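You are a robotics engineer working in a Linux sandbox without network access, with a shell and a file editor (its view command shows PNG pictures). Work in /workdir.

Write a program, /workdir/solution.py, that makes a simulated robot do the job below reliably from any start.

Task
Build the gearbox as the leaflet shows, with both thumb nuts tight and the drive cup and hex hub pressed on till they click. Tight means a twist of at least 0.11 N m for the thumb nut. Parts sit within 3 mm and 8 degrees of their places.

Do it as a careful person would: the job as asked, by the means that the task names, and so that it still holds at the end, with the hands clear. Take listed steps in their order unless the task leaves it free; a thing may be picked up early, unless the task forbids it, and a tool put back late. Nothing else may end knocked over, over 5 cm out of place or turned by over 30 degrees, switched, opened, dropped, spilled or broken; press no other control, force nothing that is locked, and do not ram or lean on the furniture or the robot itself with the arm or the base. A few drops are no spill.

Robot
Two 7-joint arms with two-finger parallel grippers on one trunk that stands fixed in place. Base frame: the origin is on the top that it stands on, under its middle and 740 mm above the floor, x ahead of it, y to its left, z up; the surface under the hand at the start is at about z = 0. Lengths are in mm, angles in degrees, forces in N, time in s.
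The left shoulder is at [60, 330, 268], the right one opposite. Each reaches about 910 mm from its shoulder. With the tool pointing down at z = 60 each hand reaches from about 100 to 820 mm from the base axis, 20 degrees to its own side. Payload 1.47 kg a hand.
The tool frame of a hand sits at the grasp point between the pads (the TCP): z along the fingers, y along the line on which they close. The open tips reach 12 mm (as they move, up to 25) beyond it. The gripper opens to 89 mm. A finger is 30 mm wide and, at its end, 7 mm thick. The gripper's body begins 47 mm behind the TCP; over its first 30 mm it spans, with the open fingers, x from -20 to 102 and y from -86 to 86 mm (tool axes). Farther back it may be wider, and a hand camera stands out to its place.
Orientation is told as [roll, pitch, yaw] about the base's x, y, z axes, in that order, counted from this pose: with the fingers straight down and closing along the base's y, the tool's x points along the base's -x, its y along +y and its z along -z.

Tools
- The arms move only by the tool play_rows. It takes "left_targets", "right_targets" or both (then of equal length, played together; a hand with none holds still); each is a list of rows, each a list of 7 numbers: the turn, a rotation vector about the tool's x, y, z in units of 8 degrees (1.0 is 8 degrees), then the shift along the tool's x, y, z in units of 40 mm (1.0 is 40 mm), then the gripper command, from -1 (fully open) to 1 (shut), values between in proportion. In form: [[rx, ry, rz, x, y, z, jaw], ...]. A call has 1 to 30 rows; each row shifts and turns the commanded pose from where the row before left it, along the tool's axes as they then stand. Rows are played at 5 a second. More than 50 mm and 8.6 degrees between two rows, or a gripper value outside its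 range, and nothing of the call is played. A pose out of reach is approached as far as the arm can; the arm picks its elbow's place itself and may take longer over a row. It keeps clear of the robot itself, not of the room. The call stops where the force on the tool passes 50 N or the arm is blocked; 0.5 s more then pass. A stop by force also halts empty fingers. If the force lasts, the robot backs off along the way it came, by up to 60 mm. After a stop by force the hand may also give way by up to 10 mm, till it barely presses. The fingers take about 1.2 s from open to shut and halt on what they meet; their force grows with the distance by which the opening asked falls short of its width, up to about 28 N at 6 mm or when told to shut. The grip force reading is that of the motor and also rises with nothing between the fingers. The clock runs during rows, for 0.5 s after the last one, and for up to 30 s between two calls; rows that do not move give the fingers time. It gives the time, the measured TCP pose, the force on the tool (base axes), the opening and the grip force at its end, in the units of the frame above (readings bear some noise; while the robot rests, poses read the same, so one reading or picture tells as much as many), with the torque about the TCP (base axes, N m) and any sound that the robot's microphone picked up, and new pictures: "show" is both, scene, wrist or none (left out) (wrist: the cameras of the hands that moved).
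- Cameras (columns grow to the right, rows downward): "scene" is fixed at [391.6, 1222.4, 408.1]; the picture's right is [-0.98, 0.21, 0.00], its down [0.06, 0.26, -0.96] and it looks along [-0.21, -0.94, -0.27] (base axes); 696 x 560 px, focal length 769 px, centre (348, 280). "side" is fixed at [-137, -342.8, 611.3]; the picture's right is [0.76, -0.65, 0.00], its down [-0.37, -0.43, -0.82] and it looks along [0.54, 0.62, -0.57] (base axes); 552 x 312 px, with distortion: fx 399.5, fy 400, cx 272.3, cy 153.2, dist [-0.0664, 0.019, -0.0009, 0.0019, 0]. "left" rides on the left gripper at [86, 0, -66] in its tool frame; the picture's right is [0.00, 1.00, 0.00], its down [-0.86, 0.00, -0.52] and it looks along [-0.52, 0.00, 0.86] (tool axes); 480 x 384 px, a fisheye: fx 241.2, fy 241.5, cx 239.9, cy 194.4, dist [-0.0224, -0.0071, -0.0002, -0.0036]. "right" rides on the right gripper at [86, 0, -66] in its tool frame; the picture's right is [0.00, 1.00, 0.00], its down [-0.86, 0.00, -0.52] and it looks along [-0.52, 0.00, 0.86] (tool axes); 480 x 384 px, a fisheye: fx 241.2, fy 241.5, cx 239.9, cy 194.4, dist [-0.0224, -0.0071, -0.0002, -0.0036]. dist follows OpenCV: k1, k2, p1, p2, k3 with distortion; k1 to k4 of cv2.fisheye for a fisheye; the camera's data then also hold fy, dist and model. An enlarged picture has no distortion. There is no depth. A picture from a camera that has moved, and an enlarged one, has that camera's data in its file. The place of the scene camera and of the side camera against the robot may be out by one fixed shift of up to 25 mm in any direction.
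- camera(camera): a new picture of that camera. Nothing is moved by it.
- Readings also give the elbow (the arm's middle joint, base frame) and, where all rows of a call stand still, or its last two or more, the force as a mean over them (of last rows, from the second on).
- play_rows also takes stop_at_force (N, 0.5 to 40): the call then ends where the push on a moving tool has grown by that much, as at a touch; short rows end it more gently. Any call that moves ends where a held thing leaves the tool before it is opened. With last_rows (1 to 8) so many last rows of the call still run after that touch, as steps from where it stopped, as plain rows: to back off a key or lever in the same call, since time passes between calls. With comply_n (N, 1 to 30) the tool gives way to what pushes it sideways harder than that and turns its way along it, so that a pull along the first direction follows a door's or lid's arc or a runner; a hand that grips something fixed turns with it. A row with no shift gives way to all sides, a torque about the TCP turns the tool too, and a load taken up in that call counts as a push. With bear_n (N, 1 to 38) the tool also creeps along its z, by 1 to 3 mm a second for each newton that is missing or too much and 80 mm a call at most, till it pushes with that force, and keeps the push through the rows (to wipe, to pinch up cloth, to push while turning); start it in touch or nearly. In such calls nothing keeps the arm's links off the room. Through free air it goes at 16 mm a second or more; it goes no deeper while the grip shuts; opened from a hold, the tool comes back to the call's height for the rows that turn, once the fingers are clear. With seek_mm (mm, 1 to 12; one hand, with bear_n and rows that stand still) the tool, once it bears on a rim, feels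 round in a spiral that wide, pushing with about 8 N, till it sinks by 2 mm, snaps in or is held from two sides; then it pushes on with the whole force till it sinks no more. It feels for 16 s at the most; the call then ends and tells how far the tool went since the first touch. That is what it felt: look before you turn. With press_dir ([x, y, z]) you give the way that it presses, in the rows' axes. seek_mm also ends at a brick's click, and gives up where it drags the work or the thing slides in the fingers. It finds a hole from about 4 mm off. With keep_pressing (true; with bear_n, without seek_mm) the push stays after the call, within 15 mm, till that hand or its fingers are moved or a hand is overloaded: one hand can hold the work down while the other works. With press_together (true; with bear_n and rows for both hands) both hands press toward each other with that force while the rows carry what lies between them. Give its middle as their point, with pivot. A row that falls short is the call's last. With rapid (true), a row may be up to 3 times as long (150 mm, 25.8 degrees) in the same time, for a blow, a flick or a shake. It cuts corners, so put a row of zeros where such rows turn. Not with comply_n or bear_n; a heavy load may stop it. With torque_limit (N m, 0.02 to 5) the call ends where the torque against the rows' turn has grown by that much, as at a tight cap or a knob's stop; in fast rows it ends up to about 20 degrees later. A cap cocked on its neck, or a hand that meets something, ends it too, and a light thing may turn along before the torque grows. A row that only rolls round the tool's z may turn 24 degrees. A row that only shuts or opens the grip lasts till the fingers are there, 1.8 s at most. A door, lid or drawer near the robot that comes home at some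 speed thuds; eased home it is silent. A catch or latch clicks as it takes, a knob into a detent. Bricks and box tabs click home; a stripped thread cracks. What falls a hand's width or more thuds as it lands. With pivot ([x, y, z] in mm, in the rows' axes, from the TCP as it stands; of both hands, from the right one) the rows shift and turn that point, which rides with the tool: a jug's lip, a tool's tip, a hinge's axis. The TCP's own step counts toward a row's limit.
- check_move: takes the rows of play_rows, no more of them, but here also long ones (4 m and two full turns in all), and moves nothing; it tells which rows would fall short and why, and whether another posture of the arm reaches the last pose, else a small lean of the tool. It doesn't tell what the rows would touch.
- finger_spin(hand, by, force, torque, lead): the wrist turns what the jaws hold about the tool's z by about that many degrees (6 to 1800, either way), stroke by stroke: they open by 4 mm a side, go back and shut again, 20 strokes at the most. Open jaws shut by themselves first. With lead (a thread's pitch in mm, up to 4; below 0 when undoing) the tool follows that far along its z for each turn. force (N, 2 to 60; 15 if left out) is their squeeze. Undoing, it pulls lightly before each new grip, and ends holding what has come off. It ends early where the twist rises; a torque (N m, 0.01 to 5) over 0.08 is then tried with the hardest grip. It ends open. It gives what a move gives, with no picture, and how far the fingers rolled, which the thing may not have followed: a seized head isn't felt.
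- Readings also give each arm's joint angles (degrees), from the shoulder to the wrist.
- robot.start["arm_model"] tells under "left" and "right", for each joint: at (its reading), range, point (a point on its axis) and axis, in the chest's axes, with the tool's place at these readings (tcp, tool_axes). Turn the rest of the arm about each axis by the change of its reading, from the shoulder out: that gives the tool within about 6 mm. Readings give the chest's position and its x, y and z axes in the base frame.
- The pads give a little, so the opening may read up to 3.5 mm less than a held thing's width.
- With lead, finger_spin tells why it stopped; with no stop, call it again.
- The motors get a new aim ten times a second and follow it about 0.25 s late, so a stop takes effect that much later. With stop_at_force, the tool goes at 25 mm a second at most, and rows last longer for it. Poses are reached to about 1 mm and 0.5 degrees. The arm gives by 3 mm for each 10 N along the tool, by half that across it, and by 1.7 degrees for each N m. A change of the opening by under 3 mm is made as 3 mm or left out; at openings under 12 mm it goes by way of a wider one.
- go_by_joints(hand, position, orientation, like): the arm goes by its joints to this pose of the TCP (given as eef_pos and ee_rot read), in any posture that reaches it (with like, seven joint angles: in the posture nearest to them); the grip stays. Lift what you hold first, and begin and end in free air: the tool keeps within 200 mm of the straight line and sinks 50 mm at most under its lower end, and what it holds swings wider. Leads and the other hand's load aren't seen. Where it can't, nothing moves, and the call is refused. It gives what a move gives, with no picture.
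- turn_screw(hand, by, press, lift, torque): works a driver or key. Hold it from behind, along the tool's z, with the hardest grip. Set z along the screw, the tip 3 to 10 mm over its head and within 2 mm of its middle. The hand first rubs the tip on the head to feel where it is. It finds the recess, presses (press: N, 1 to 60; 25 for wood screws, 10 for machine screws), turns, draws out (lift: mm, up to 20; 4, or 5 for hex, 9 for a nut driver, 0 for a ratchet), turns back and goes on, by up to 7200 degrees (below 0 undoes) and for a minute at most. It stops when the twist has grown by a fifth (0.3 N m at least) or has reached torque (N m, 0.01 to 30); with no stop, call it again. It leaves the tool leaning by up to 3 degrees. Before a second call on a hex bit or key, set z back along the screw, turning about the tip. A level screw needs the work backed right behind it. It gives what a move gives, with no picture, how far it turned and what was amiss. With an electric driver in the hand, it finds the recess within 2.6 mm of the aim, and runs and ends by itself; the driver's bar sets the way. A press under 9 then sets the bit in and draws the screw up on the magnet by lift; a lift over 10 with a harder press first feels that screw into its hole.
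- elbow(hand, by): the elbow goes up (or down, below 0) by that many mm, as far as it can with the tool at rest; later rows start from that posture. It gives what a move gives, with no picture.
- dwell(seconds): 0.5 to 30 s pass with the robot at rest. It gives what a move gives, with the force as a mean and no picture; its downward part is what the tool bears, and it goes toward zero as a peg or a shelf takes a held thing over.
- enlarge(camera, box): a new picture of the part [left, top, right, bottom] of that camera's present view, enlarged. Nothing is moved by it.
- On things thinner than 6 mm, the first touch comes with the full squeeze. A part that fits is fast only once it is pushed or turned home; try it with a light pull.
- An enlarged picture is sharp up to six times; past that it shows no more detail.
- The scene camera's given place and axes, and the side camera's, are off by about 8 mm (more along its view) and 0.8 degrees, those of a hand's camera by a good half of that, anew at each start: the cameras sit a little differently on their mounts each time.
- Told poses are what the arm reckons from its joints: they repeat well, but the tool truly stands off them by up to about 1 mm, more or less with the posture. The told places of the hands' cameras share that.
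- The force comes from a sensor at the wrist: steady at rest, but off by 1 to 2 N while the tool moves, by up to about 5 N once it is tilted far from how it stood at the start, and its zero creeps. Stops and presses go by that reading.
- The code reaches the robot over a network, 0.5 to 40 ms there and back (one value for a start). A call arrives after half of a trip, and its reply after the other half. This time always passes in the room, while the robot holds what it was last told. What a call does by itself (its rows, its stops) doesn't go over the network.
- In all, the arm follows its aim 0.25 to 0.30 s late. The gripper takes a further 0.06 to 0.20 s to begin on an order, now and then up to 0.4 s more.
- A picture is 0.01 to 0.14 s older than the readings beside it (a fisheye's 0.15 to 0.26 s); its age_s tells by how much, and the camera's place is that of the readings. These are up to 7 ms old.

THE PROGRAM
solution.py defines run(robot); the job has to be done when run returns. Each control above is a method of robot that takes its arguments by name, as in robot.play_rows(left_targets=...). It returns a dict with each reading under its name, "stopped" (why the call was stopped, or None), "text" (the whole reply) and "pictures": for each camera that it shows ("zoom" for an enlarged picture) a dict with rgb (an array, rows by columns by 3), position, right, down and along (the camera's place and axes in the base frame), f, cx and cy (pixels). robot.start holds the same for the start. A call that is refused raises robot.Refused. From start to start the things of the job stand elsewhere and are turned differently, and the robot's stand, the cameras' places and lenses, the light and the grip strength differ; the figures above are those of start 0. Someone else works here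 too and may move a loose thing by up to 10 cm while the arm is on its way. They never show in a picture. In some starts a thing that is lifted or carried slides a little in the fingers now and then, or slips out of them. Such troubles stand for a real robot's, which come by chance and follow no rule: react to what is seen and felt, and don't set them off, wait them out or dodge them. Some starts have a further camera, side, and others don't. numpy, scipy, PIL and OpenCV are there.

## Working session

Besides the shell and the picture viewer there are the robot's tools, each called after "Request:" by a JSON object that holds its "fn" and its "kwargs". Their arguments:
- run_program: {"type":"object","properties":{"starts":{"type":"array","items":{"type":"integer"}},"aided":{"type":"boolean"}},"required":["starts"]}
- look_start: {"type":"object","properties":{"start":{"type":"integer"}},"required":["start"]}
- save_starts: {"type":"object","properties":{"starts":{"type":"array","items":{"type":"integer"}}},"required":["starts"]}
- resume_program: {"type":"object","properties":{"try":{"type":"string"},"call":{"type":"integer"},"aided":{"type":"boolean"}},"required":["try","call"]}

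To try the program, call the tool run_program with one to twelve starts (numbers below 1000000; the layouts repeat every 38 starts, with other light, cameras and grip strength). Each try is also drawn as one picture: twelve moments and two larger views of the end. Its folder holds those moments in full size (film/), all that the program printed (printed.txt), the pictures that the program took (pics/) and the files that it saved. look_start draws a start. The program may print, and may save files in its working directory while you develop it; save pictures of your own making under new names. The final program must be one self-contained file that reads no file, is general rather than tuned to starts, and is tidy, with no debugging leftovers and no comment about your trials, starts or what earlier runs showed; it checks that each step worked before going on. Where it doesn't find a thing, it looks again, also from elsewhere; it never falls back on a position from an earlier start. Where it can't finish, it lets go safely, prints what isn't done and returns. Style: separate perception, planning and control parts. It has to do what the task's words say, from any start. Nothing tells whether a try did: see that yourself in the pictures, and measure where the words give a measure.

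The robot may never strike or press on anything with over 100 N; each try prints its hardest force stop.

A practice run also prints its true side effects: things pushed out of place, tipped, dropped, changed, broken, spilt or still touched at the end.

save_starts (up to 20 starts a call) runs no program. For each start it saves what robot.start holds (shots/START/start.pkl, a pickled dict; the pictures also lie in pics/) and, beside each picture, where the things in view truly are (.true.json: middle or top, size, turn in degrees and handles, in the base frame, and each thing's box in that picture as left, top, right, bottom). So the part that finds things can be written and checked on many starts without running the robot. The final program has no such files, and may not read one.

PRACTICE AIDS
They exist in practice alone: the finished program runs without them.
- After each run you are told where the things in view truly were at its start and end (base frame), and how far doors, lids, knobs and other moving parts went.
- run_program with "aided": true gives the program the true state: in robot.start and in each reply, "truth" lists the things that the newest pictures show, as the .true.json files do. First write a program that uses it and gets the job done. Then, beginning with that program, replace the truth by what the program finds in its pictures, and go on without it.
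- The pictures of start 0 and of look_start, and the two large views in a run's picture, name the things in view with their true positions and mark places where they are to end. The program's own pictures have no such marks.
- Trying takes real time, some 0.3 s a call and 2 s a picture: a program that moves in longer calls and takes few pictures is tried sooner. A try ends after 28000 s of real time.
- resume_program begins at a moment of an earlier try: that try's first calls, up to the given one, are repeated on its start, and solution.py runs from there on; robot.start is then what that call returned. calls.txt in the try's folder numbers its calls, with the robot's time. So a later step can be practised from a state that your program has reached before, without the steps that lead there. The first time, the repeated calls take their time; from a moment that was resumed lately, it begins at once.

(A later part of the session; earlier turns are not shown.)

Request:
{"fn": "run_program", "kwargs": {"starts": [140,117]}}

```text
start 140: the program ran to its end; ended at 740 s after 453 calls; force stops 0; side effects: none; picture: runs/038_start140/film.png
truly, at the start (base frame, mm): gearbox base middle [375.0, -255.0, 27.0], turned 31.0 degrees; skate bearing middle [260.0, -19.0, 17.0], turned -92.0 degrees; skate bearing middle [259.0, -61.0, 17.0], turned -92.0 degrees; skate bearing middle [258.0, -103.0, 17.0], turned -92.0 degrees; skate bearing middle [302.0, -21.0, 17.0], turned -92.0 degrees; skate bearing middle [301.0, -63.0, 17.0], turned -92.0 degrees; skate bearing middle [300.0, -105.0, 17.0], turned -92.0 degrees; input gear middle [372.0, -378.0, 28.0], turned 141.0 degrees; cluster gear middle [124.0, -500.0, 21.0], turned 155.0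 degrees; output gear middle [338.0, -478.0, 28.0], turned 6.0 degrees; gearbox cover middle [461.0, -51.0, 16.0], turned 169.0 degrees; thumb nut middle [366.0, -140.0, 7.0], turned -162.0 degrees; thumb nut middle [390.0, -433.0, 7.0], turned -175.0 degrees; drive cup middle [417.0, -379.0, 8.0], turned -46.0 degrees; hex hub middle [83.0, -421.0, 8.0], turned 175.0 degrees; gear rack middle [245.0, -455.0, 6.0], turned -90.0 degrees
truly, at the end (base frame, mm): gearbox base middle [374.0, -254.0, 27.0], turned 29.0 degrees; skate bearing middle [399.0, -240.0, 41.0], turned -61.0 degrees; skate bearing middle [345.0, -271.0, 41.0], turned -110.0 degrees; skate bearing middle [372.0, -256.0, 9.0], turned 12.0 degrees; skate bearing middle [372.0, -256.0, 41.0], turned -59.0 degrees; skate bearing middle [399.0, -241.0, 9.0], turned 42.0 degrees; skate bearing middle [344.0, -271.0, 9.0], turned -152.0 degrees; input gear middle [345.0, -271.0, 33.0], turned -162.0 degrees; cluster gear middle [372.0, -256.0, 26.0], turned 167.0 degrees; output gear middle [399.0, -240.0, 33.0], turned 141.0 degrees; gearbox cover middle [375.0, -254.0, 26.0], turned 29.0 degrees; thumb nut middle [319.0, -285.0, 54.0], turned 102.0 degrees; thumb nut middle [429.0, -224.0, 54.0], turned 149.0 degrees; drive cup middle [345.0, -271.0, 58.0], turned 120.0 degrees; hex hub middle [399.0, -240.0, 57.0], turned 31.0 degrees; long spring middle [350.0, 495.0, 23.0], turned -90.0 degrees
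1080s 453 calls; 3 troubles; fit the hex hub: the hex hub is not where it was The gearbox is built.

start 117: the program ran to its end; ended at 894 s after 503 calls; force stops 0; side effects: none; picture: runs/038_start117/film.png
truly, at the start (base frame, mm): gearbox base middle [271.0, 96.0, 27.0], turned -115.0 degrees; skate bearing middle [120.0, 249.0, 17.0], turned -89.0 degrees; skate bearing middle [121.0, 207.0, 17.0], turned -89.0 degrees; skate bearing middle [122.0, 165.0, 17.0], turned -89.0 degrees; skate bearing middle [162.0, 250.0, 17.0], turned -89.0 degrees; skate bearing middle [163.0, 208.0, 17.0], turned -89.0 degrees; skate bearing middle [164.0, 166.0, 17.0], turned -89.0 degrees; input gear middle [81.0, 38.0, 28.0], turned -112.0 degrees; cluster gear middle [12.0, 149.0, 21.0], turned -88.0 degrees; output gear middle [309.0, -275.0, 28.0], turned 113.0 degrees; gearbox cover middle [335.0, 297.0, 16.0], turned -84.0 degrees; thumb nut middle [323.0, -191.0, 7.0], turned -80.0 degrees; thumb nut middle [347.0, -21.0, 7.0], turned 28.0 degrees; drive cup middle [33.0, -139.0, 8.0], turned -94.0 degrees; hex hub middle [298.0, -142.0, 8.0], turned -156.0 degrees; leaflet middle [529.0, 34.0, 133.0], turned -91.0 degrees
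truly, at the end (base frame, mm): gearbox base middle [278.0, 97.0, 27.0], turned -115.0 degrees; skate bearing middle [266.0, 71.0, 41.0], turned 164.0 degrees; skate bearing middle [293.0, 128.0, 41.0], turned -18.0 degrees; skate bearing middle [266.0, 71.0, 9.0], turned -57.0 degrees; skate bearing middle [279.0, 100.0, 41.0], turned -30.0 degrees; skate bearing middle [279.0, 100.0, 9.0], turned -58.0 degrees; skate bearing middle [293.0, 127.0, 9.0], turned -56.0 degrees; input gear middle [293.0, 127.0, 33.0], turned -173.0 degrees; cluster gear middle [279.0, 100.0, 26.0], turned -163.0 degrees; output gear middle [266.0, 71.0, 33.0], turned -128.0 degrees; gearbox cover middle [278.0, 97.0, 26.0], turned -115.0 degrees; thumb nut middle [251.0, 40.0, 54.0], turned -100.0 degrees; thumb nut middle [305.0, 154.0, 54.0], turned 67.0 degrees; drive cup middle [293.0, 127.0, 58.0], turned 7.0 degrees; hex hub middle [266.0, 71.0, 57.0], turned -46.0 degrees; shock body middle [200.0, 670.0, 75.0], turned -90.0 degrees
1388s 503 calls; 5 troubles; the hex hub did not go in The gearbox is built.
```

```bash
cd /workdir && grep PRINT runs/038_start140/log.txt runs/038_start117/log.txt | cut -c1-200; cat tools/lg.sh
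```

```text
runs/038_start140/log.txt:[ 373   840s] PRINT fit the hex hub: the fingers shut to 19.4 mm on the hex hub
runs/038_start140/log.txt:[ 379   860s] PRINT fit the hex hub: the fingers shut to 19.4 mm on the hex hub
runs/038_start140/log.txt:[ 394   912s] PRINT fit the hex hub: the hex hub is not where it was
runs/038_start140/log.txt:[ 453  1080s] PRINT The gearbox is built.
runs/038_start117/log.txt:[ 398   919s] PRINT fit the drive cup: the drive cup was hemmed in
runs/038_start117/log.txt:[ 404   970s] PRINT fit the drive cup: the drive cup was hemmed in
runs/038_start117/log.txt:[ 410  1027s] PRINT fit the drive cup: the drive cup was hemmed in
runs/038_start117/log.txt:[ 416  1082s] PRINT fit the drive cup: the drive cup was hemmed in
runs/038_start117/log.txt:[ 462  1236s] PRINT the hex hub did not go in
runs/038_start117/log.txt:[ 503  1388s] PRINT The gearbox is built.
#!/bin/bash
# lg.sh run [from] [to] : the log without the moves; with a 4th argument, with them
awk -v a=${2:-0} -v b=${3:-99999} -v m=${4:-0} '{n=substr($0,2,4)+0} n>=a&&n<=b&&(m||$0!~/s\]     /)&&$0!~/s\] DONE/' /workdir/runs/$1/log.txt | sed -E 's/^\[ *([0-9]+) +([0-9]+)s\]/\1/; s/ +/ /g; s/\[ /[/g; s/ \]/]/g; s/stop_at_force/saf/; s/\. /.0 /g; s/; the comm.*//' | cut -c1-170
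```

```bash
cd /workdir && tools/lg.sh 038_start140 360 420 1 | cut -c1-150
```

```text
360 play_ r 8 {'bear_n': 15} [343.9 -269.9 98.9] [-0.2 0.2 90.1] w 0.0 F [-2.4 -0.7 14.6] Tz -0.01 8s 
361 play_ r 8 {'bear_n': 25} [344.4 -270.1 94.7] [-0.1 0.2 90.1] w 0.0 F [-6.3 -0.8 23.2] Tz -0.01 11s ['heard: snap']
362 play_ r 7 [341.0 -270.4 144.4] [0.1 0.0 90.1] w 0.0 F [-0.5 0.2 0.1] Tz -0.01 3s 
363 play_ r 1 [341.0 -270.4 144.3] [0.1 0.0 90.1] w 40.0 F [-0.4 0.1 0.2] Tz -0.01 1s 
364 measure base r 0.72 [369.8 -254.4 -0.3] t0.5 h29.7 moved [1.3 0.0 -0.2]
365 seated drive cup 45.27 0.55 [0.1 -0.0 45.3] t0.3
365 STEP fit the hex hub
366 play_ r 1 [341.0 -270.4 144.3] [0.1 0.0 90.1] w 28.1 F [-0.4 0.3 0.1] Tz -0.01 3s 
367 go_by r [245.2 -471.8 141.5] [11.8 -10.8 86.2] w 28.1 F [-0.5 0.1 0.1] Tz -0.02 1s 
368 go_by r [72.6 -508.3 157.2] [0.1 -31.8 84.8] w 28.1 F [0.0 0.4 -0.1] Tz -0.02 1s 
369 play_ r 2 [72.4 -507.1 107.] [0.3 -32.0 84.8] w 28.1 F [-0.2 0.4 0.1] Tz -0.04 1s 
371 measure hex hub r 0.63 [81.6 -432.1 7.9] t88.0 h85.7 moved [2.5 1.1 0.]
371 close_on the hex hub right [82.2 -425.1 32.3] lean 32 cost 5.2
372 play_ r 25 {'saf': 5} [82.1 -424.9 31.5] [0.2 -32.0 85.5] w 28.1 F [-0.1 0.1 0.3] Tz -0.04 5s 
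373 play_ r 1 [82.1 -424.9 31.5] [0.2 -32.0 85.5] w 19.4 F [0.0 0.1 0.4] Tz -0.02 2s 
373 PRINT fit the hex hub: the fingers shut to 19.4 mm on the hex hub
374 play_ r 1 [82.1 -424.8 31.4] [0.2 -32.0 85.5] w 25.9 F [0.1 0.2 0.3] Tz -0.02 1s 
375 play_ r 9 [75.8 -507.3 107.1] [0.2 -32.0 85.6] w 25.9 F [-0.1 0.4 0.3] Tz -0.03 2s 
376 play_ r 1 [75.9 -507.2 107.] [0.2 -32.0 85.6] w 28.8 F [0.0 0.5 0.2] Tz -0.02 3s 
377 measure hex hub r 0.62 [81.1 -431.7 8.] t88.0 h85.7 moved [-0.6 0.4 0.1]
377 close_on the hex hub right [81.6 -424.6 32.4] lean 32 cost 8.2
378 play_ r 25 {'saf': 5} [81.2 -424.1 31.] [0.2 -32.0 85.6] w 28.8 F [0.0 0.4 0.4] Tz -0.02 5s 
379 play_ r 1 [81.2 -424.0 31.] [0.2 -32.0 85.6] w 19.4 F [0.1 0.4 0.3] Tz -0.01 1s 
379 PRINT fit the hex hub: the fingers shut to 19.4 mm on the hex hub
380 play_ r 1 [81.2 -424.0 30.9] [0.2 -32.0 85.6] w 26.3 F [0.3 0.3 0.3] Tz 0.0 1s 
381 play_ r 9 [75.4 -506.4 105.8] [0.2 -32.0 85.6] w 26.3 F [0.1 0.4 0.2] Tz -0.01 2s 
382 go_by r [119.7 -447.7 103.4] [0.3 -17.8 140.] w 26.3 F [-0.2 -0.1 0.5] Tz -0.01 9s 
384 measure hex hub r 0.59 [80.4 -432.1 7.8] t88.0 h89.1 moved [-0.6 -0.4 -0.2]
385 play_ r 1 [119.8 -447.9 103.6] [0.1 -17.9 139.8] w 0.0 F [-0.2 0.2 0.4] Tz 0.0 2s 
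386 go_by r [164.1 -479.8 102.9] [-0.2 60.2 -50.] w 0.0 F [-0.1 -0.3 0.2] Tz -0.04 4s 
388 play_ r 25 {'saf': 5} [111.0 -416.9 29.6] [-0.1 60.2 -49.9] w 0.0 F [-0.1 -0.4 0.1] Tz -0.06 5s 
389 play_ r 8 {'saf': 6} [83.7 -440.0 29.2] [0.0 60.2 -49.8] w 0.0 F [0.0 -0.4 0.1] Tz -0.04 2s 
390 play_ r 7 [88.5 -436.8 103.3] [0.1 60.0 -50.] w 0.0 F [-0.6 -0.5 0.1] Tz -0.1 2s 
391 measure hex hub r 0.00 [57.6 -451.8 7.9] t88.0 h89.3 moved [-0.2 0.0 -1.]
393 identify hex hub r [301.6 -296.8] 0.27 - cpu 1
394 identify hex hub r [246.4 -367.2] 0.17 - cpu 1
394 PRINT fit the hex hub: the hex hub is not where it was
395 go_by r [99.2 -475.2 212.9] [-0.2 60.1 -50.5] w 0.0 F [-0.1 -0.2 0.] Tz -0.04 8s 
396 go_by r [147.5 -512.5 154.1] [0.0 -18.0 140.] w 0.0 F [-0.2 0.3 0.3] Tz -0.01 3s 
399 identify hex hub r [329.9 -308.9] 0.24 - cpu 1
400 identify hex hub r [295.9 -136.6] 0.26 - cpu 1
401 identify hex hub r [66.7 -435.8] 0.66 [59.1 -434.4 7.9] t88.3 h88.4 cpu 1
402 play_ r 1 [147.9 -512.3 154.] [0.0 -18.0 140.1] w 31.0 F [-0.1 0.3 0.3] Tz -0.01 4s 
403 go_by r [56.9 -498.3 107.1] [0.0 -31.8 88.2] w 31.0 F [0.4 0.2 0.4] Tz 0.01 2s 
405 measure hex hub r 0.65 [60.6 -435.0 7.9] t88.2 h85.9 moved [1.4 -0.6 0.]
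405 close_on the hex hub right [61.9 -416.9 32.6] lean 32 cost 12.1
406 play_ r 25 {'saf': 5} [61.8 -417.1 31.8] [0.1 -31.7 86.] w 31.0 F [0.3 0.1 0.4] Tz 0.0 5s 
407 play_ r 1 [61.8 -416.9 31.7] [0.1 -31.7 86.] w 19.4 F [0.3 0.3 0.6] Tz 0.01 1s 
408 play_ r 9 [56.2 -499.1 106.4] [0.1 -31.7 86.] w 19.4 F [0.3 0.5 0.] Tz 0.0 2s 
409 play_ r 2 [56.1 -498.8 155.3] [0.1 -31.7 86.] w 19.4 F [0.3 0.4 0.2] Tz 0.0 2s 
410 go_by r [328.6 -477.7 184.1] [0.9 -31.8 147.3] w 19.4 F [-0.3 0.0 0.1] Tz -0.01 3s 
411 go_by r [416.8 -82.4 156.8] [0.0 -31.9 -150.1] w 19.4 F [-0.6 -0.4 0.1] Tz 0.01 3s 
412 play_ r 3 [417.3 -81.7 107.1] [0.0 -31.9 -150.1] w 19.4 F [-0.6 -0.2 0.] Tz 0.02 2s 
414 play_ r 15 {'saf': 4} [416.4 -82.1 39.9] [0.0 -31.9 -150.1] w 19.4 F [-0.5 -0.2 0.4] Tz 0.0 4s 
415 play_ r 5 {'saf': 3} [416.5 -82.0 31.5] [0.0 -31.9 -150.1] w 19.4 F [-0.8 -0.3 0.8] Tz 0.03 3s stopped in row 5 (right hand): FORCE; the 
416 play_ r 1 [416.5 -82.0 31.4] [0.0 -32.0 -150.1] w 25.9 F [-0.6 -0.1 0.3] Tz 0.03 1s 
417 play_ r 6 [416.9 -82.2 106.7] [0.0 -31.9 -150.1] w 25.9 F [-0.5 -0.3 0.1] Tz 0.0 1s 
418 play_ r 1 [416.8 -82.2 106.5] [0.0 -32.0 -150.1] w 31.3 F [-0.4 -0.3 0.1] Tz 0.0 2s 
419 go_by r [428.8 -33.7 47.8] [-4.4 5.3 -149.4] w 31.3 F [0.2 0.3 0.3] Tz -0.02 1s 
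420 go_by r [410.4 -85.6 106.4] [0.1 43.0 -150.1] w 31.3 F [0.8 0.7 0.5] Tz -0.04 1s 
```

```bash
cd /workdir && tools/lg.sh 038_start117 390 490 1 | cut -c1-150
```

```text
390 play_ r 1 [327.7 -20.6 29.3] [-0.1 0.1 -0.2] w 33.2 F [0.2 0.4 0.2] Tz 0.0 1s 
391 play_ r 6 [327.8 -20.4 103.6] [-0.1 0.0 -0.2] w 33.2 F [0.2 0.3 -0.1] Tz 0.0 1s 
392 play_ r 1 [328.0 -20.5 104.5] [-0.1 0.0 -0.2] w 27.3 F [0.2 0.3 0.] Tz 0.0 1s 
393 go_by r [339.7 -32.3 107.] [-0.2 44.7 -90.2] w 27.3 F [1.5 0.2 -0.6] Tz 0.24 2s 
395 measure drive cup r 0.65 [339.6 -7.2 4.4] t89.5 h-89.2 moved [-0.2 -0.1 -4.]
396 go_by r [293.4 -2.6 99.9] [0.0 -18.1 -20.] w 27.3 F [-0.3 0.7 -0.4] Tz -0.04 23s 
398 measure drive cup r 0.55 [339.0 -7.3 7.7] t89.9 h-87.8 moved [-0.5 -0.1 3.3]
398 PRINT fit the drive cup: the drive cup was hemmed in
399 go_by r [340.8 -32.4 106.3] [0.1 44.9 -87.6] w 27.3 F [1.3 0.0 -0.7] Tz 0.21 3s 
401 measure drive cup r 0.61 [339.5 -7.1 4.6] t88.6 h-88.7 moved [0.4 0.2 -3.1]
402 go_by r [293.7 -3.3 99.6] [0.1 -17.9 -20.2] w 27.3 F [-0.4 0.7 -0.4] Tz -0.04 17s 
404 measure drive cup r 0.55 [339.0 -7.2 7.7] t90.1 h-87.7 moved [-0.5 -0.1 3.1]
404 PRINT fit the drive cup: the drive cup was hemmed in
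405 go_by r [339.8 -32.2 105.7] [0.0 44.9 -87.6] w 27.3 F [1.1 0.0 -0.9] Tz 0.19 3s 
407 measure drive cup r 0.61 [339.5 -7.0 4.7] t88.9 h-88.7 moved [0.6 0.2 -3.]
408 go_by r [293.3 -3.0 99.3] [-0.1 -18.0 -19.9] w 27.3 F [-0.7 0.7 -0.5] Tz -0.03 20s 
410 measure drive cup r 0.56 [339.1 -7.0 7.6] t89.9 h-87.9 moved [-0.4 -0.0 3.]
410 PRINT fit the drive cup: the drive cup was hemmed in
411 go_by r [340.4 -32.0 106.1] [-0.1 44.9 -88.] w 27.3 F [1.1 0.2 -0.9] Tz 0.19 3s 
413 measure drive cup r 0.63 [339.7 -7.0 4.5] t90.2 h-89.1 moved [0.6 0.0 -3.2]
414 go_by r [293.5 -2.8 98.8] [0.0 -18.1 -20.1] w 27.3 F [-0.4 0.8 -0.5] Tz -0.04 17s 
416 measure drive cup r 0.56 [339.0 -7.3 7.6] t89.9 h-88.0 moved [-0.7 -0.4 3.1]
416 PRINT fit the drive cup: the drive cup was hemmed in
417 go_by r [340.6 -32.2 105.6] [-0.2 44.8 -88.] w 27.3 F [1.4 -0.1 -0.8] Tz 0.22 3s 
419 measure drive cup r 0.53 [339.6 -6.7 7.7] t89.5 h-87.7 moved [0.6 0.6 0.1]
419 close_on the drive cup right [340.6 -31.8 31.2] lean 45 cost 2.1
420 play_ r 17 {'saf': 5} [340.6 -31.7 32.1] [-0.2 44.8 -87.8] w 27.3 F [1.1 0.1 -0.9] Tz 0.21 4s 
421 play_ r 1 [340.7 -31.7 32.1] [-0.1 44.8 -87.8] w 16.1 F [1.2 -0.1 -0.7] Tz 0.2 1s 
422 play_ r 6 [340.4 -32.7 106.4] [-0.1 44.8 -87.9] w 16.1 F [1.2 -0.2 -0.9] Tz 0.2 2s 
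423 go_by r [337.4 -35.6 216.4] [-0.2 44.8 -87.9] w 16.1 F [1.1 -0.1 -1.] Tz 0.19 2s 
424 go_by r [361.3 54.8 152.8] [0.2 -44.9 134.7] w 16.1 F [1.5 -0.7 0.] Tz 0.11 7s 
426 load drive cup 0.58 raw/used [0.1 -1.3 0.9] [0.5 -0.9 0.5] 0.4
427 measure base r 0.64 [278.1 96.8 -0.8] t0.6 h-115.3 moved [0.0 -0.0 -0.6]
428 play_ r 4 [307.6 106.6 153.9] [-0.1 -44.5 135.] w 16.1 F [1.4 -0.5 0.] Tz 0.12 3s 
429 play_ r 14 {'saf': 6} [307.9 106.5 88.3] [0.0 -44.5 135.] w 16.1 F [1.5 -0.3 -0.1] Tz 0.14 6s 
430 play_ r 10 {'saf': 9.5} [308.9 107.6 74.8] [-0.2 -45.0 135.2] w 16.1 F [1.4 -0.8 0.4] Tz 0.12 11s stopped in row 10 (right hand): FORCE; the 
430 lower drive cup True foot 49.0
431 play_ r 1 [308.4 106.7 75.] [-0.6 -44.5 135.5] w 23.2 F [1.5 -0.6 0.1] Tz 0.11 3s 
432 play_ r 6 [307.5 106.4 150.7] [-0.6 -44.5 135.5] w 23.2 F [1.5 -0.3 0.] Tz 0.13 1s 
433 measure base r 0.62 [278.9 97.7 -0.1] t0.3 h-114.6 moved [0.8 0.9 0.8]
434 seated drive cup 49.15 0.69 [0.1 -0.1 49.2] t0.4
434 STEP press the drive cup home
435 play_ r 1 [307.4 106.5 150.6] [-0.6 -44.5 135.5] w 0.0 F [1.4 -0.4 0.1] Tz 0.12 1s 
436 go_by r [291.8 125.9 170.3] [0.0 0.2 150.] w 0.0 F [-0.1 0.3 -0.1] Tz 0.0 2s 
438 measure base r 0.63 [278.4 96.8 -0.2] t0.1 h-114.7 moved [-0.5 -0.9 -0.2]
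439 play_ r 14 {'saf': 4} [291.5 125.7 109.3] [0.1 0.1 150.] w 0.0 F [-0.1 0.1 0.] Tz 0.01 3s 
440 play_ r 9 {'saf': 4} [291.7 126.1 100.3] [0.1 0.1 150.] w 0.0 F [-0.2 0.3 0.7] Tz 0.0 5s stopped in row 9 (right hand): FORCE; the 
441 play_ r 8 {'bear_n': 15} [293.2 128.9 99.3] [-0.5 0.1 150.] w 0.0 F [-1.7 -1.7 14.6] Tz 0.0 9s 
442 play_ r 8 {'bear_n': 25} [292.8 128.9 94.7] [-0.5 0.1 149.9] w 0.0 F [-2.9 -4.8 23.2] Tz 0.0 9s ['heard: snap']
443 play_ r 7 [291.5 125.4 140.4] [-0.2 0.1 149.9] w 0.0 F [-0.1 0.3 -0.1] Tz 0.0 5s 
444 play_ r 1 [291.5 125.4 140.3] [-0.2 0.1 149.9] w 40.0 F [-0.2 0.2 -0.1] Tz 0.0 1s 
445 measure base r 0.63 [279.1 98.6 -0.4] t0.4 h-114.8 moved [0.7 1.8 -0.2]
446 seated drive cup 43.92 0.63 [0.1 -0.0 43.9] t0.3
446 STEP fit the hex hub
447 play_ r 1 [291.5 125.4 140.3] [-0.2 0.1 149.9] w 30.7 F [-0.2 0.6 -0.1] Tz 0.0 1s 
448 go_by r [294.2 -131.8 107.4] [0.1 43.4 113.7] w 30.7 F [-0.8 0.4 0.6] Tz -0.02 1s 
450 measure hex hub r 0.75 [303.6 -153.0 4.5] t84.1 h114.2 moved [-0.7 1.2 -3.5]
450 close_on the hex hub right [294.2 -132.2 30.2] lean 39 cost 2.2
451 play_ r 17 {'saf': 5} [294.3 -130.6 30.] [0.3 39.1 114.4] w 30.7 F [-1.2 1.0 0.2] Tz 0.0 3s 
452 play_ r 1 [294.1 -131.6 30.] [0.3 39.1 114.4] w 19.5 F [-1.1 0.9 0.] Tz -0.01 1s 
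453 play_ r 6 [294.0 -131.4 105.] [0.3 39.1 114.4] w 19.5 F [-1.1 0.9 0.] Tz -0.02 2s 
454 go_by r [351.5 20.5 152.7] [-0.4 -45.6 150.4] w 19.5 F [1.1 -0.4 0.3] Tz 0.05 3s 
456 load hex hub 0.62 raw/used [0.1 -1.2 -0.1] [0.0 -0.8 -0.] 0.7
457 measure base r 0.61 [278.8 98.8 -0.] t0.2 h-114.8 moved [-0.3 0.2 0.4]
458 play_ r 4 [285.2 58.3 153.6] [-0.4 -45.5 150.5] w 19.5 F [1.2 -0.6 0.3] Tz 0.04 3s 
459 play_ r 14 {'saf': 6} [285.8 59.0 88.6] [-0.4 -45.5 150.5] w 19.5 F [1.4 -0.5 0.5] Tz 0.05 7s 
460 play_ r 10 {'saf': 9.5} [286.0 58.6 86.1] [-0.9 -46.1 151.] w 19.5 F [1.5 -0.6 1.] Tz 0.04 9s stopped in row 5 (right hand): FORCE; the 
461 play_ r 9 {'saf': 11.5} [285.9 58.9 86.2] [-0.8 -45.9 151.1] w 19.5 F [1.5 -0.7 1.3] Tz 0.03 8s stopped in row 5 (right hand): FORCE; the 
462 play_ r 9 {'saf': 13.5} [286.2 59.1 86.2] [-0.8 -45.8 150.7] w 19.5 F [1.3 -0.9 1.7] Tz 0.02 9s stopped in row 5 (right hand): FORCE; the 
462 lower hex hub False foot 60.6
462 PRINT the hex hub did not go in
463 play_ r 6 [284.2 57.6 153.3] [-0.1 -45.6 150.2] w 19.5 F [1.3 -0.6 0.5] Tz 0.03 4s 
464 go_by r [289.0 69.9 154.1] [-0.3 -45.6 -179.5] w 19.5 F [1.1 -0.8 0.8] Tz -0.11 1s 
466 load hex hub 0.73 raw/used [0.6 0.0 -0.3] [0.2 0.0 0.1] 0.4
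467 measure base r 0.66 [277.5 99.7 -0.1] t0.5 h-114.8 moved [-1.3 0.9 -0.1]
468 go_by r [282.3 87.1 153.1] [-1.0 -46.4 -134.2] w 19.5 F [-0.1 -0.2 1.1] Tz -0.1 3s 
470 load hex hub 0.62 raw/used [0.3 0.5 -0.4] [-0.0 0.3 -0.1] 0.1
471 measure base r 0.64 [276.7 98.6 -0.2] t1.1 h-115.1 moved [-0.8 -1.1 -0.1]
472 play_ r 14 {'saf': 6} [281.5 86.0 88.4] [-2.0 -46.8 -133.3] w 19.5 F [0.2 0.0 0.9] Tz -0.09 8s 
473 play_ r 10 {'saf': 9.5} [281.9 87.0 85.6] [-2.1 -47.0 -133.2] w 19.5 F [-0.2 -0.4 2.2] Tz -0.09 7s stopped in row 6 (right hand): FORCE; the 
474 play_ r 9 {'saf': 11.5} [282.1 87.1 85.6] [-2.1 -46.9 -133.2] w 19.5 F [0.2 -0.2 1.9] Tz -0.1 6s stopped in row 5 (right hand): FORCE; the 
475 play_ r 9 {'saf': 13.5} [281.8 86.7 85.5] [-1.5 -46.7 -133.6] w 19.5 F [-0.1 0.0 2.3] Tz -0.1 6s stopped in row 5 (right hand): FORCE; the 
476 play_ r 1 [282.9 85.4 88.5] [-1.7 -46.8 -133.4] w 19.5 F [-0.7 0.2 1.4] Tz -0.03 3s 
477 play_ r 10 {'saf': 9.5} [282.6 85.9 85.6] [-2.2 -47.2 -133.1] w 19.5 F [-0.2 -0.5 2.2] Tz -0.09 8s stopped in row 5 (right hand): FORCE; the 
478 play_ r 9 {'saf': 11.5} [282.5 85.9 85.7] [-2.0 -46.9 -133.1] w 19.5 F [-0.2 -0.6 1.8] Tz -0.11 8s stopped in row 5 (right hand): FORCE; the 
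479 play_ r 1 [281.5 86.9 88.] [-1.7 -46.2 -133.8] w 19.5 F [0.1 -0.2 1.] Tz -0.11 4s 
480 play_ r 10 {'saf': 9.5} [282.1 87.6 85.7] [-1.8 -46.6 -133.7] w 19.5 F [-0.1 -0.3 1.4] Tz -0.11 8s stopped in row 5 (right hand): FORCE; the 
481 play_ r 9 {'saf': 11.5} [282.2 87.8 85.7] [-1.8 -46.6 -133.7] w 19.5 F [0.0 -0.2 2.1] Tz -0.11 6s stopped in row 5 (right hand): FORCE; the 
482 play_ r 1 [279.9 85.3 88.9] [-1.8 -46.5 -133.7] w 19.5 F [0.1 -0.3 0.8] Tz -0.12 3s 
483 play_ r 10 {'saf': 9.5} [280.1 85.1 76.1] [-1.7 -46.6 -133.8] w 19.5 F [-0.1 -0.8 0.6] Tz -0.09 10s stopped in row 10 (right hand): FORCE; the 
483 lower hex hub True foot 50.7
484 play_ r 1 [279.9 85.1 76.7] [-1.7 -46.6 -133.8] w 26.0 F [0.0 -0.2 1.] Tz -0.1 3s 
485 play_ r 6 [279.9 85.4 151.6] [-1.7 -46.6 -133.8] w 26.0 F [0.0 -0.2 0.8] Tz -0.12 1s 
486 measure base r 0.64 [276.9 99.4 -0.1] t1.2 h-115.3 moved [0.2 0.8 0.1]
487 seated hex hub 50.73 0.64 [-0.1 -0.5 50.7] t0.2
487 STEP press the hex hub home
488 play_ r 1 [279.9 85.4 151.5] [-1.7 -46.6 -133.8] w 0.0 F [0.3 0.0 0.8] Tz -0.12 1s 
489 go_by r [265.2 70.3 167.5] [0.0 -0.1 165.1] w 0.0 F [0.2 0.4 -0.4] Tz 0.0 2s 
```

```bash
cd /workdir && cat src/30_eyes.py
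```

```text
RESTING = Doubt((4, 4, 0.7), (1, 1, 6))
UNMOVED = Doubt((1.5, 1.5, 0.5), (0.4, 0.4, 2))
ROUGH = Doubt((5, 5, 4), (1.5, 1.5, 6))
ASKEW = Doubt((5, 5, 5), (10, 10, 10))


def in_the_way(obstacles, eye, points):
    """For each point, whether any of these obstacles stands between it and the eye."""
    along = np.linspace(45, np.linalg.norm(points - eye, axis=1) - 10, 80, axis=1)
    samples = eye + unit(points - eye)[:, None] * along[..., None]
    return np.any([(obstacle.gap(samples, 3) < 3).any(axis=1) for obstacle in obstacles], axis=0)


def guesses_along(kind, eye, point, support, attitudes):
    """Poses in which a part rests at this height, with its heart on the line from the eye to a point."""
    guesses = []
    for tilt, yaw in attitudes:
        resting = kind.resting(tilt, yaw, support * UP)
        heart = apply(resting, kind.heart)
        guesses.append(pose(on_ray(eye, point, heart[2]) - heart) @ resting)
    return guesses


def same_spin(kind, found, guess):
    """The found pose, of a round part turned about its axis to be most like the guess."""
    if not kind.round:
        return found
    return pose(found[:3, 3], turn_onto(guess[:3, 2], found[:3, 2]) @ guess[:3, :3])


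def likeliest(kind, seen, guess, eye):
    """The pose of a part in the fingers, from where it is seen and where it was gripped.

    A picture tells the distance of a small part poorly, and a part slides down rather than aside.
    """
    middle = apply(guess, kind.shape.middle)
    offset, ray = apply(seen, kind.shape.middle) - middle, unit(middle - eye)
    slide = (0.3 + np.linalg.norm(offset) / 10) ** 2 * np.eye(3) + 3.0 ** 2 * np.outer(UP, UP)
    blur = 0.3 ** 2 * np.eye(3) + 1.5 ** 2 * np.outer(ray, ray)
    return pose(slide @ np.linalg.solve(slide + blur, offset) - offset) @ seen


def camera_correction(sightings):
    """How a camera sits off its told place, from views of one thing that stands level on the bench.

    Each sighting is the told pose of the camera, and the thing's pose in the camera's frame.
    """
    seen = sightings[0][0] @ sightings[0][1]
    level = shift(*seen[:2, 3]) @ turn("z", heading(seen[:3, 0]))

    def misses(x):
        thing = level @ nudge(x[6:])
        return np.concatenate(
            [six_of(inverse(thing) @ told @ nudge(x[:6]) @ local) / (0.3, 0.3, 0.7, 0.9, 0.9, 0.2)
             for told, local in sightings] + [x / (4, 4, 7, 0.25, 0.25, 0.3, 99, 99, 0.4, 0.1, 0.1, 99)])

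    best = least_squares(misses, np.zeros(12))
    return nudge(best.x[:6]), level @ nudge(best.x[6:]), float(np.abs(best.fun).max())


class Matcher:
    """Fits a kind of part to one view, in which it has to show at least this share of its colour."""

    def __init__(self, bench, view, kind, blockers, calibrated, colour):
        self.bench, self.view, self.kind, self.blockers = bench, view, kind, blockers
        self.calibrated, self.colour = calibrated, colour
        self.model, self.doubt = bench.model(kind), RESTING if calibrated else ROUGH

    def weighed(self, fit):
        """The fit, marked down if a small part cannot rest there or does not show its colour there."""
        if not self.kind.round:
            return fit
        off_colour = fit.score < CERTAIN and colour_share(self.view, self.kind, fit.pose) < self.colour
        misfit = np.clip(self.bench.misfit(self.kind, fit.pose) - 1, 0, 5)
        return Fit(fit.pose, fit.score / (1 + off_colour + self.bench.buried(self.kind, fit.pose)) - 0.02 * misfit)

    def near(self, guesses, reach, doubt):
        return self.weighed(recognise(self.view, self.model, guesses, reach, doubt, self.blockers))

    def on(self, supports, point, reach, attitudes, doubt):
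        """The best fit of the part at one of these heights, with one of these tilts and yaws."""
        return best_of([self.near(guesses_along(self.model, self.view.eye, point, support, attitudes), reach, doubt)
                        for support in supports])

    def resting(self, point, reach, attitudes):
        if not self.calibrated and len(attitudes) < 10:
            return self.on((-7.0, 0.0, 7.0), point, reach, attitudes, self.doubt)
        return self.on(self.bench.supports(self.kind, self.view.eye, point), point, reach, attitudes, self.doubt)

    def resting_like(self, where, reach, offs=(0,)):
        """The best fit at rest that is much like this pose, give or take these turns."""
        tilt = min(self.model.rests, key=lambda rest: abs(rest - tilt_of(where)))
        yaw = heading(where[:3, 2 if self.model.round else 0])
        attitudes = [(tilt, yaw + off) for off in (offs if tilt % 180 or not self.model.round else (0,))]
        return self.resting(apply(where, self.model.heart), reach, attitudes)

    def askew(self, point, reach):
        attitudes = list(itertools.product(range(12, 180 if self.kind.round else 40, 15), range(0, 360, 18)))
        return self.on(self.bench.supports(self.kind, self.view.eye, point)[:2], point, reach, attitudes, ASKEW)

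    def settled(self, resting, *askew):
        """A fit at rest, unless one that is free to lean and to lie higher is clearly better."""
        best = best_of([resting, *askew])
        if best.score < 0.5 * SURE:
            return resting
        free = fit_shape(self.view, self.model.shape, best.pose, ASKEW, self.blockers, self.model.round)
        free = best_of([self.weighed(free), *askew])
        if free.score > resting.score + 0.04:
            resting = best_of([resting, self.resting_like(free.pose, 1.5)])
        return free if free.score > resting.score + 0.08 else resting


class Eyes:
    """The cameras on the hands. What they see is noted on the bench."""

    def __init__(self, robot, arms, bench):
        self.robot, self.arms, self.bench = robot, arms, bench
        self.corrections = {}

    def view(self, hand, picture):
        return View(picture, self.corrections.get(hand, np.eye(4)))

    def wide(self, hand):
        return self.view(hand, self.robot.camera(camera=hand)["pictures"][hand])

    def close(self, hand, point, radius):
        """An enlarged view of what lies within this radius of a point."""
        arm = self.arms[hand]
        local = apply(inverse(arm.tool @ arm.mount @ self.corrections.get(hand, np.eye(4))), point)
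        middle, half = arm.lens.pixels(local), arm.lens.focal[0] * radius / np.linalg.norm(local)
        if not arm.lens.inside(middle, -half / 2):
            raise Failed(f"the {hand} camera does not look that way")
        box = np.clip([middle - half, middle + half], 0, (arm.lens.width, arm.lens.height))
        return self.view(hand, self.robot.enlarge(camera=hand, box=box.ravel().tolist())["pictures"]["zoom"])

    def blockers(self, view, point, radius, but=None):
        """The hands, and the known things that may hide part of what lies round this point."""
        shapes = [each for arm in self.arms.values() for each in arm.shapes()]
        shapes += [(self.bench.model(thing.kind).plain, thing.pose) for thing in self.bench.things if thing is not but]
        way = unit(point - view.eye)
        return [(shape, where) for shape, where in shapes
                if np.linalg.norm(np.cross(apply(where, shape.middle) - view.eye, way)) < shape.size + radius]

    def matcher(self, hand, view, kind, blockers, colour):
        return Matcher(self.bench, view, kind, blockers, hand in self.corrections, colour)

    # ---- finding things ----

    def find_leaflets(self, hand):
        view = self.wide(hand)
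        for leaflet in Chart(view).leaflets():
            same = [distance(leaflet[:3, 3], other[:3, 3]) < LEAFLET_WIDTH / 2 for other in self.bench.leaflets]
            if not any(same):
                self.bench.leaflets.append(leaflet)
            elif abs(leaflet[1, 3] - view.eye[1]) < 290:
                self.bench.leaflets[same.index(True)] = leaflet

    def search(self, hand, kinds, askew=False, least=SURE):
        """Looks from where the hand stands for what is missing of these kinds, and matches at least so well."""
        chart = Chart(self.wide(hand))
        for kind in kinds:
            doubtful = []
            for spot in self.open_spots(chart, kind)[:self.bench.missing(kind) + 3]:
                if self.bench.missing(kind):
                    alike = [other for other in KINDS if other.colour is kind.colour and self.bench.missing(other)]
                    thing = self.identify(hand, alike, on_ray(chart.eye, spot, 10.0), askew)
                    (self.bench.note if thing.score > CERTAIN else doubtful.append)(thing)
            for thing in sorted(doubtful, key=lambda thing: -thing.score):
                if thing.score > least and self.bench.outlying(self.bench.heart(thing)[1]) < 130:
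                    self.bench.note(thing)

    def open_spots(self, chart, kind):
        """The chart's spots for this kind that are not accounted for by anything known."""
        spots = chart.spots(self.bench.model(kind)) if self.bench.missing(kind) else np.empty((0, 3))
        spots = spots[self.bench.may_hold_kit(spots[:, 1])]
        known = [Obstacle(thing.kind.plain, thing.pose, -2.0) for thing in self.bench.things
                 if thing.kind.round or thing.kind.colour is kind.colour]
        known += [Obstacle(kind.plain, self.bench.base.pose @ seat.pose(z)) for seat, z in self.bench.built.items()
                  if seat.kind is kind and self.bench.base]
        robot = [each for arm in self.arms.values() for each in (arm.body(), arm.kinematics.stand)]
        spots = spots[:60]
        return spots[~in_the_way(known + robot + self.bench.furniture(), chart.eye, spots)] if len(spots) else spots

    def identify(self, hand, kinds, point, askew):
        """The thing of one of these kinds that best matches what shows near a point."""
        size = max(self.bench.model(kind).shape.size for kind in kinds)
        reach = 9 + size / 4 + 9 * (hand not in self.corrections)
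        radius = max(62, 1.15 * size + reach)
        view = self.close(hand, point, radius)
        blockers = self.blockers(view, point, radius)
        things = []
        for kind in kinds:
            match = self.matcher(hand, view, kind, blockers, 0.4)
            fit = match.resting(point, reach, orientations(match.model, match.model.rests))
            if fit.score > 0.7 * SURE:
                fit = best_of([fit, match.near([fit.pose], reach / 2, match.doubt)])
            fit = match.settled(fit, *([match.askew(point, reach)] if askew and fit.score < SURE else []))
            things.append(Thing(kind, fit.pose, fit.score))
        return best_of(things)

    # ---- measuring known things ----

    def measure(self, hand, thing):
        """Gives a close view of a known thing, and the best fit near its noted pose."""
        model, heart = self.bench.model(thing.kind), self.bench.heart(thing)
        radius = max(50, model.shape.size + 15)
        view = self.close(hand, heart, radius)
        blockers = self.blockers(view, heart, radius, thing)
        match = self.matcher(hand, view, thing.kind, blockers, 0.05 if thing.score > CERTAIN else 0.4)
        fit = match.resting_like(thing.pose, 16 if thing.kind is BASE else 12, (0, -5, 5))
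        if thing.kind is BASE and match.calibrated:
            level = model.resting(0, heading(thing.pose[:3, 0]), heart * (1, 1, 0))
            unmoved = fit_shape(view, model.shape, level, UNMOVED, blockers)
            fit = unmoved if unmoved.score > fit.score - 0.02 else fit
        leans = min(abs(rest - tilt_of(thing.pose)) for rest in model.rests) > 4
        return view, match.settled(fit, *([match.near([thing.pose], 12, ASKEW)] if leans or fit.score < SURE else []))

    def confirm(self, hand, thing):
        """Notes where a known thing now stands, and tells whether it shows near its noted pose."""
        _, fit = self.measure(hand, thing)
        moved = distance(apply(fit.pose, self.bench.model(thing.kind).heart), self.bench.heart(thing))
        if fit.score > SURE and moved > 7:
            thing.pose = fit.pose
            _, fit = self.measure(hand, thing)
        if fit.score > SURE:
            thing.pose, thing.score = fit.pose, max(thing.score, fit.score)
        return fit.score > SURE

    def check(self, hand, thing):
        """Makes sure where a known thing stands. If it has gone, looks round for it."""
        if not self.confirm(hand, thing):
            self.bench.forget(thing)
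            self.search(hand, [thing.kind])
            raise Lost(f"the {thing.kind.name} is not where it was", self.bench.heart(thing))

    def check_rack(self, hand, rack):
        """Notes where a rack now stands, if it shows anywhere."""
        if not self.confirm(hand, rack):
            self.bench.things.remove(rack)
            self.search(hand, [rack.kind])
            if self.bench.missing(rack.kind):
                self.bench.things.append(rack)

    def check_load(self, hand):
        """Gives the pose in which the part lies in the fingers, or None if it does not show there."""
        arm = self.arms[hand]
        model, hold = arm.load.model, arm.load.hold
        guess = arm.tool @ inverse(hold.tool)
        view = self.close(hand, apply(guess, model.shape.middle), max(42, model.shape.size + 10))
        blockers = hand_shapes(arm.tool, hold.width)
        pads = arm.tool @ shift(z=tip_reach(hold.width) - 6)
        across = arm.tool[:3, 1]
        upward = unit(np.cross(across, apply(guess, model.shape.middle) - view.eye))
        doubt = Doubt((1.5, 1, 1.5), (0.7, 3, 0.7), np.column_stack([upward, across, np.cross(upward, across)]))
        fits = []
        for swings, slides in (((0,), (0,)), (range(-36, 37, 6), (0, 6)), (range(-72, 73, 8), (3, 12))):
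            if best_of(fits + [Fit(guess, 0.0)]).score < CERTAIN:
                fits += [recognise(view, model, [shift(z=-slide) @ pads @ turn("y", swing) @ inverse(pads) @ guess
                                                 for swing in swings], 4 + 2 * (len(swings) > 1), doubt, blockers)
                         for slide in slides]
        fit = best_of(fits)
        if fits[0].score > max(SURE, fit.score - 0.04 - 0.003 * angle_between(fit.pose[:3, 2], guess[:3, 2])):
            fit = fits[0]
        return likeliest(model, same_spin(model, fit.pose, guess), guess, view.eye) if fit.score > SURE else None

    def seated_height(self, hand, seat):
        """The height at which the part that is noted in this seat stands there, or None if it doesn't."""
        base, noted = self.bench.base, self.bench.built[seat]
        guess = base.pose @ seat.pose(noted)
        middle = apply(guess, seat.kind.shape.middle)
        view = self.close(hand, middle, max(45, seat.kind.shape.size + 12))
        blockers = self.blockers(view, middle, 20, base) + [(self.bench.stack(without=seat), base.pose)]
        across = unit(np.cross(middle - view.eye, UP))
        sliding = Doubt((3, 0.6, 0.3), (3, 1.5, 1.5), np.column_stack([UP, across, np.cross(UP, across)]))
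        fit = recognise(view, seat.kind, [guess], 7, sliding, blockers)
        found = inverse(base.pose) @ fit.pose
        centred = np.hypot(*(apply(found, seat.kind.heart) - apply(seat.pose(), seat.kind.heart))[:2]) < 2.0
        return found[2, 3] if fit.score > 0.8 * SURE and centred and tilt_of(found) < 6 else None

    # ---- the cameras' own places ----

    def sight_base(self, hand):
        """One sighting of the base: the view, the fitted pose, and what may hide a part of it."""
        view, fit = self.measure(hand, self.bench.base)
        return (view, fit.pose, self.blockers(view, fit.pose[:3, 3], 80, self.bench.base)) if fit.score > SURE else None

    def calibrate(self, hand, sightings):
        """Works out how the camera sits on its mount, and where the base stands."""
        views, poses, blockers = zip(*sightings)
        for _ in range(3):
            fits = [recognise(view, self.bench.assembly, [guess], 3, ROUGH, hiding)
                    for view, guess, hiding in zip(views, poses, blockers)]
            correction, base, miss = camera_correction([(view.told, inverse(view.pose) @ fit.pose)
                                                        for view, fit in zip(views, fits)])
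            poses = [base] * len(views)
            for view in views:
                view.pose = view.told @ correction
        if miss > 5:
            raise Lost("the views of the base do not agree", base[:3, 3])
        self.corrections[hand], self.bench.base.pose = correction, base
```

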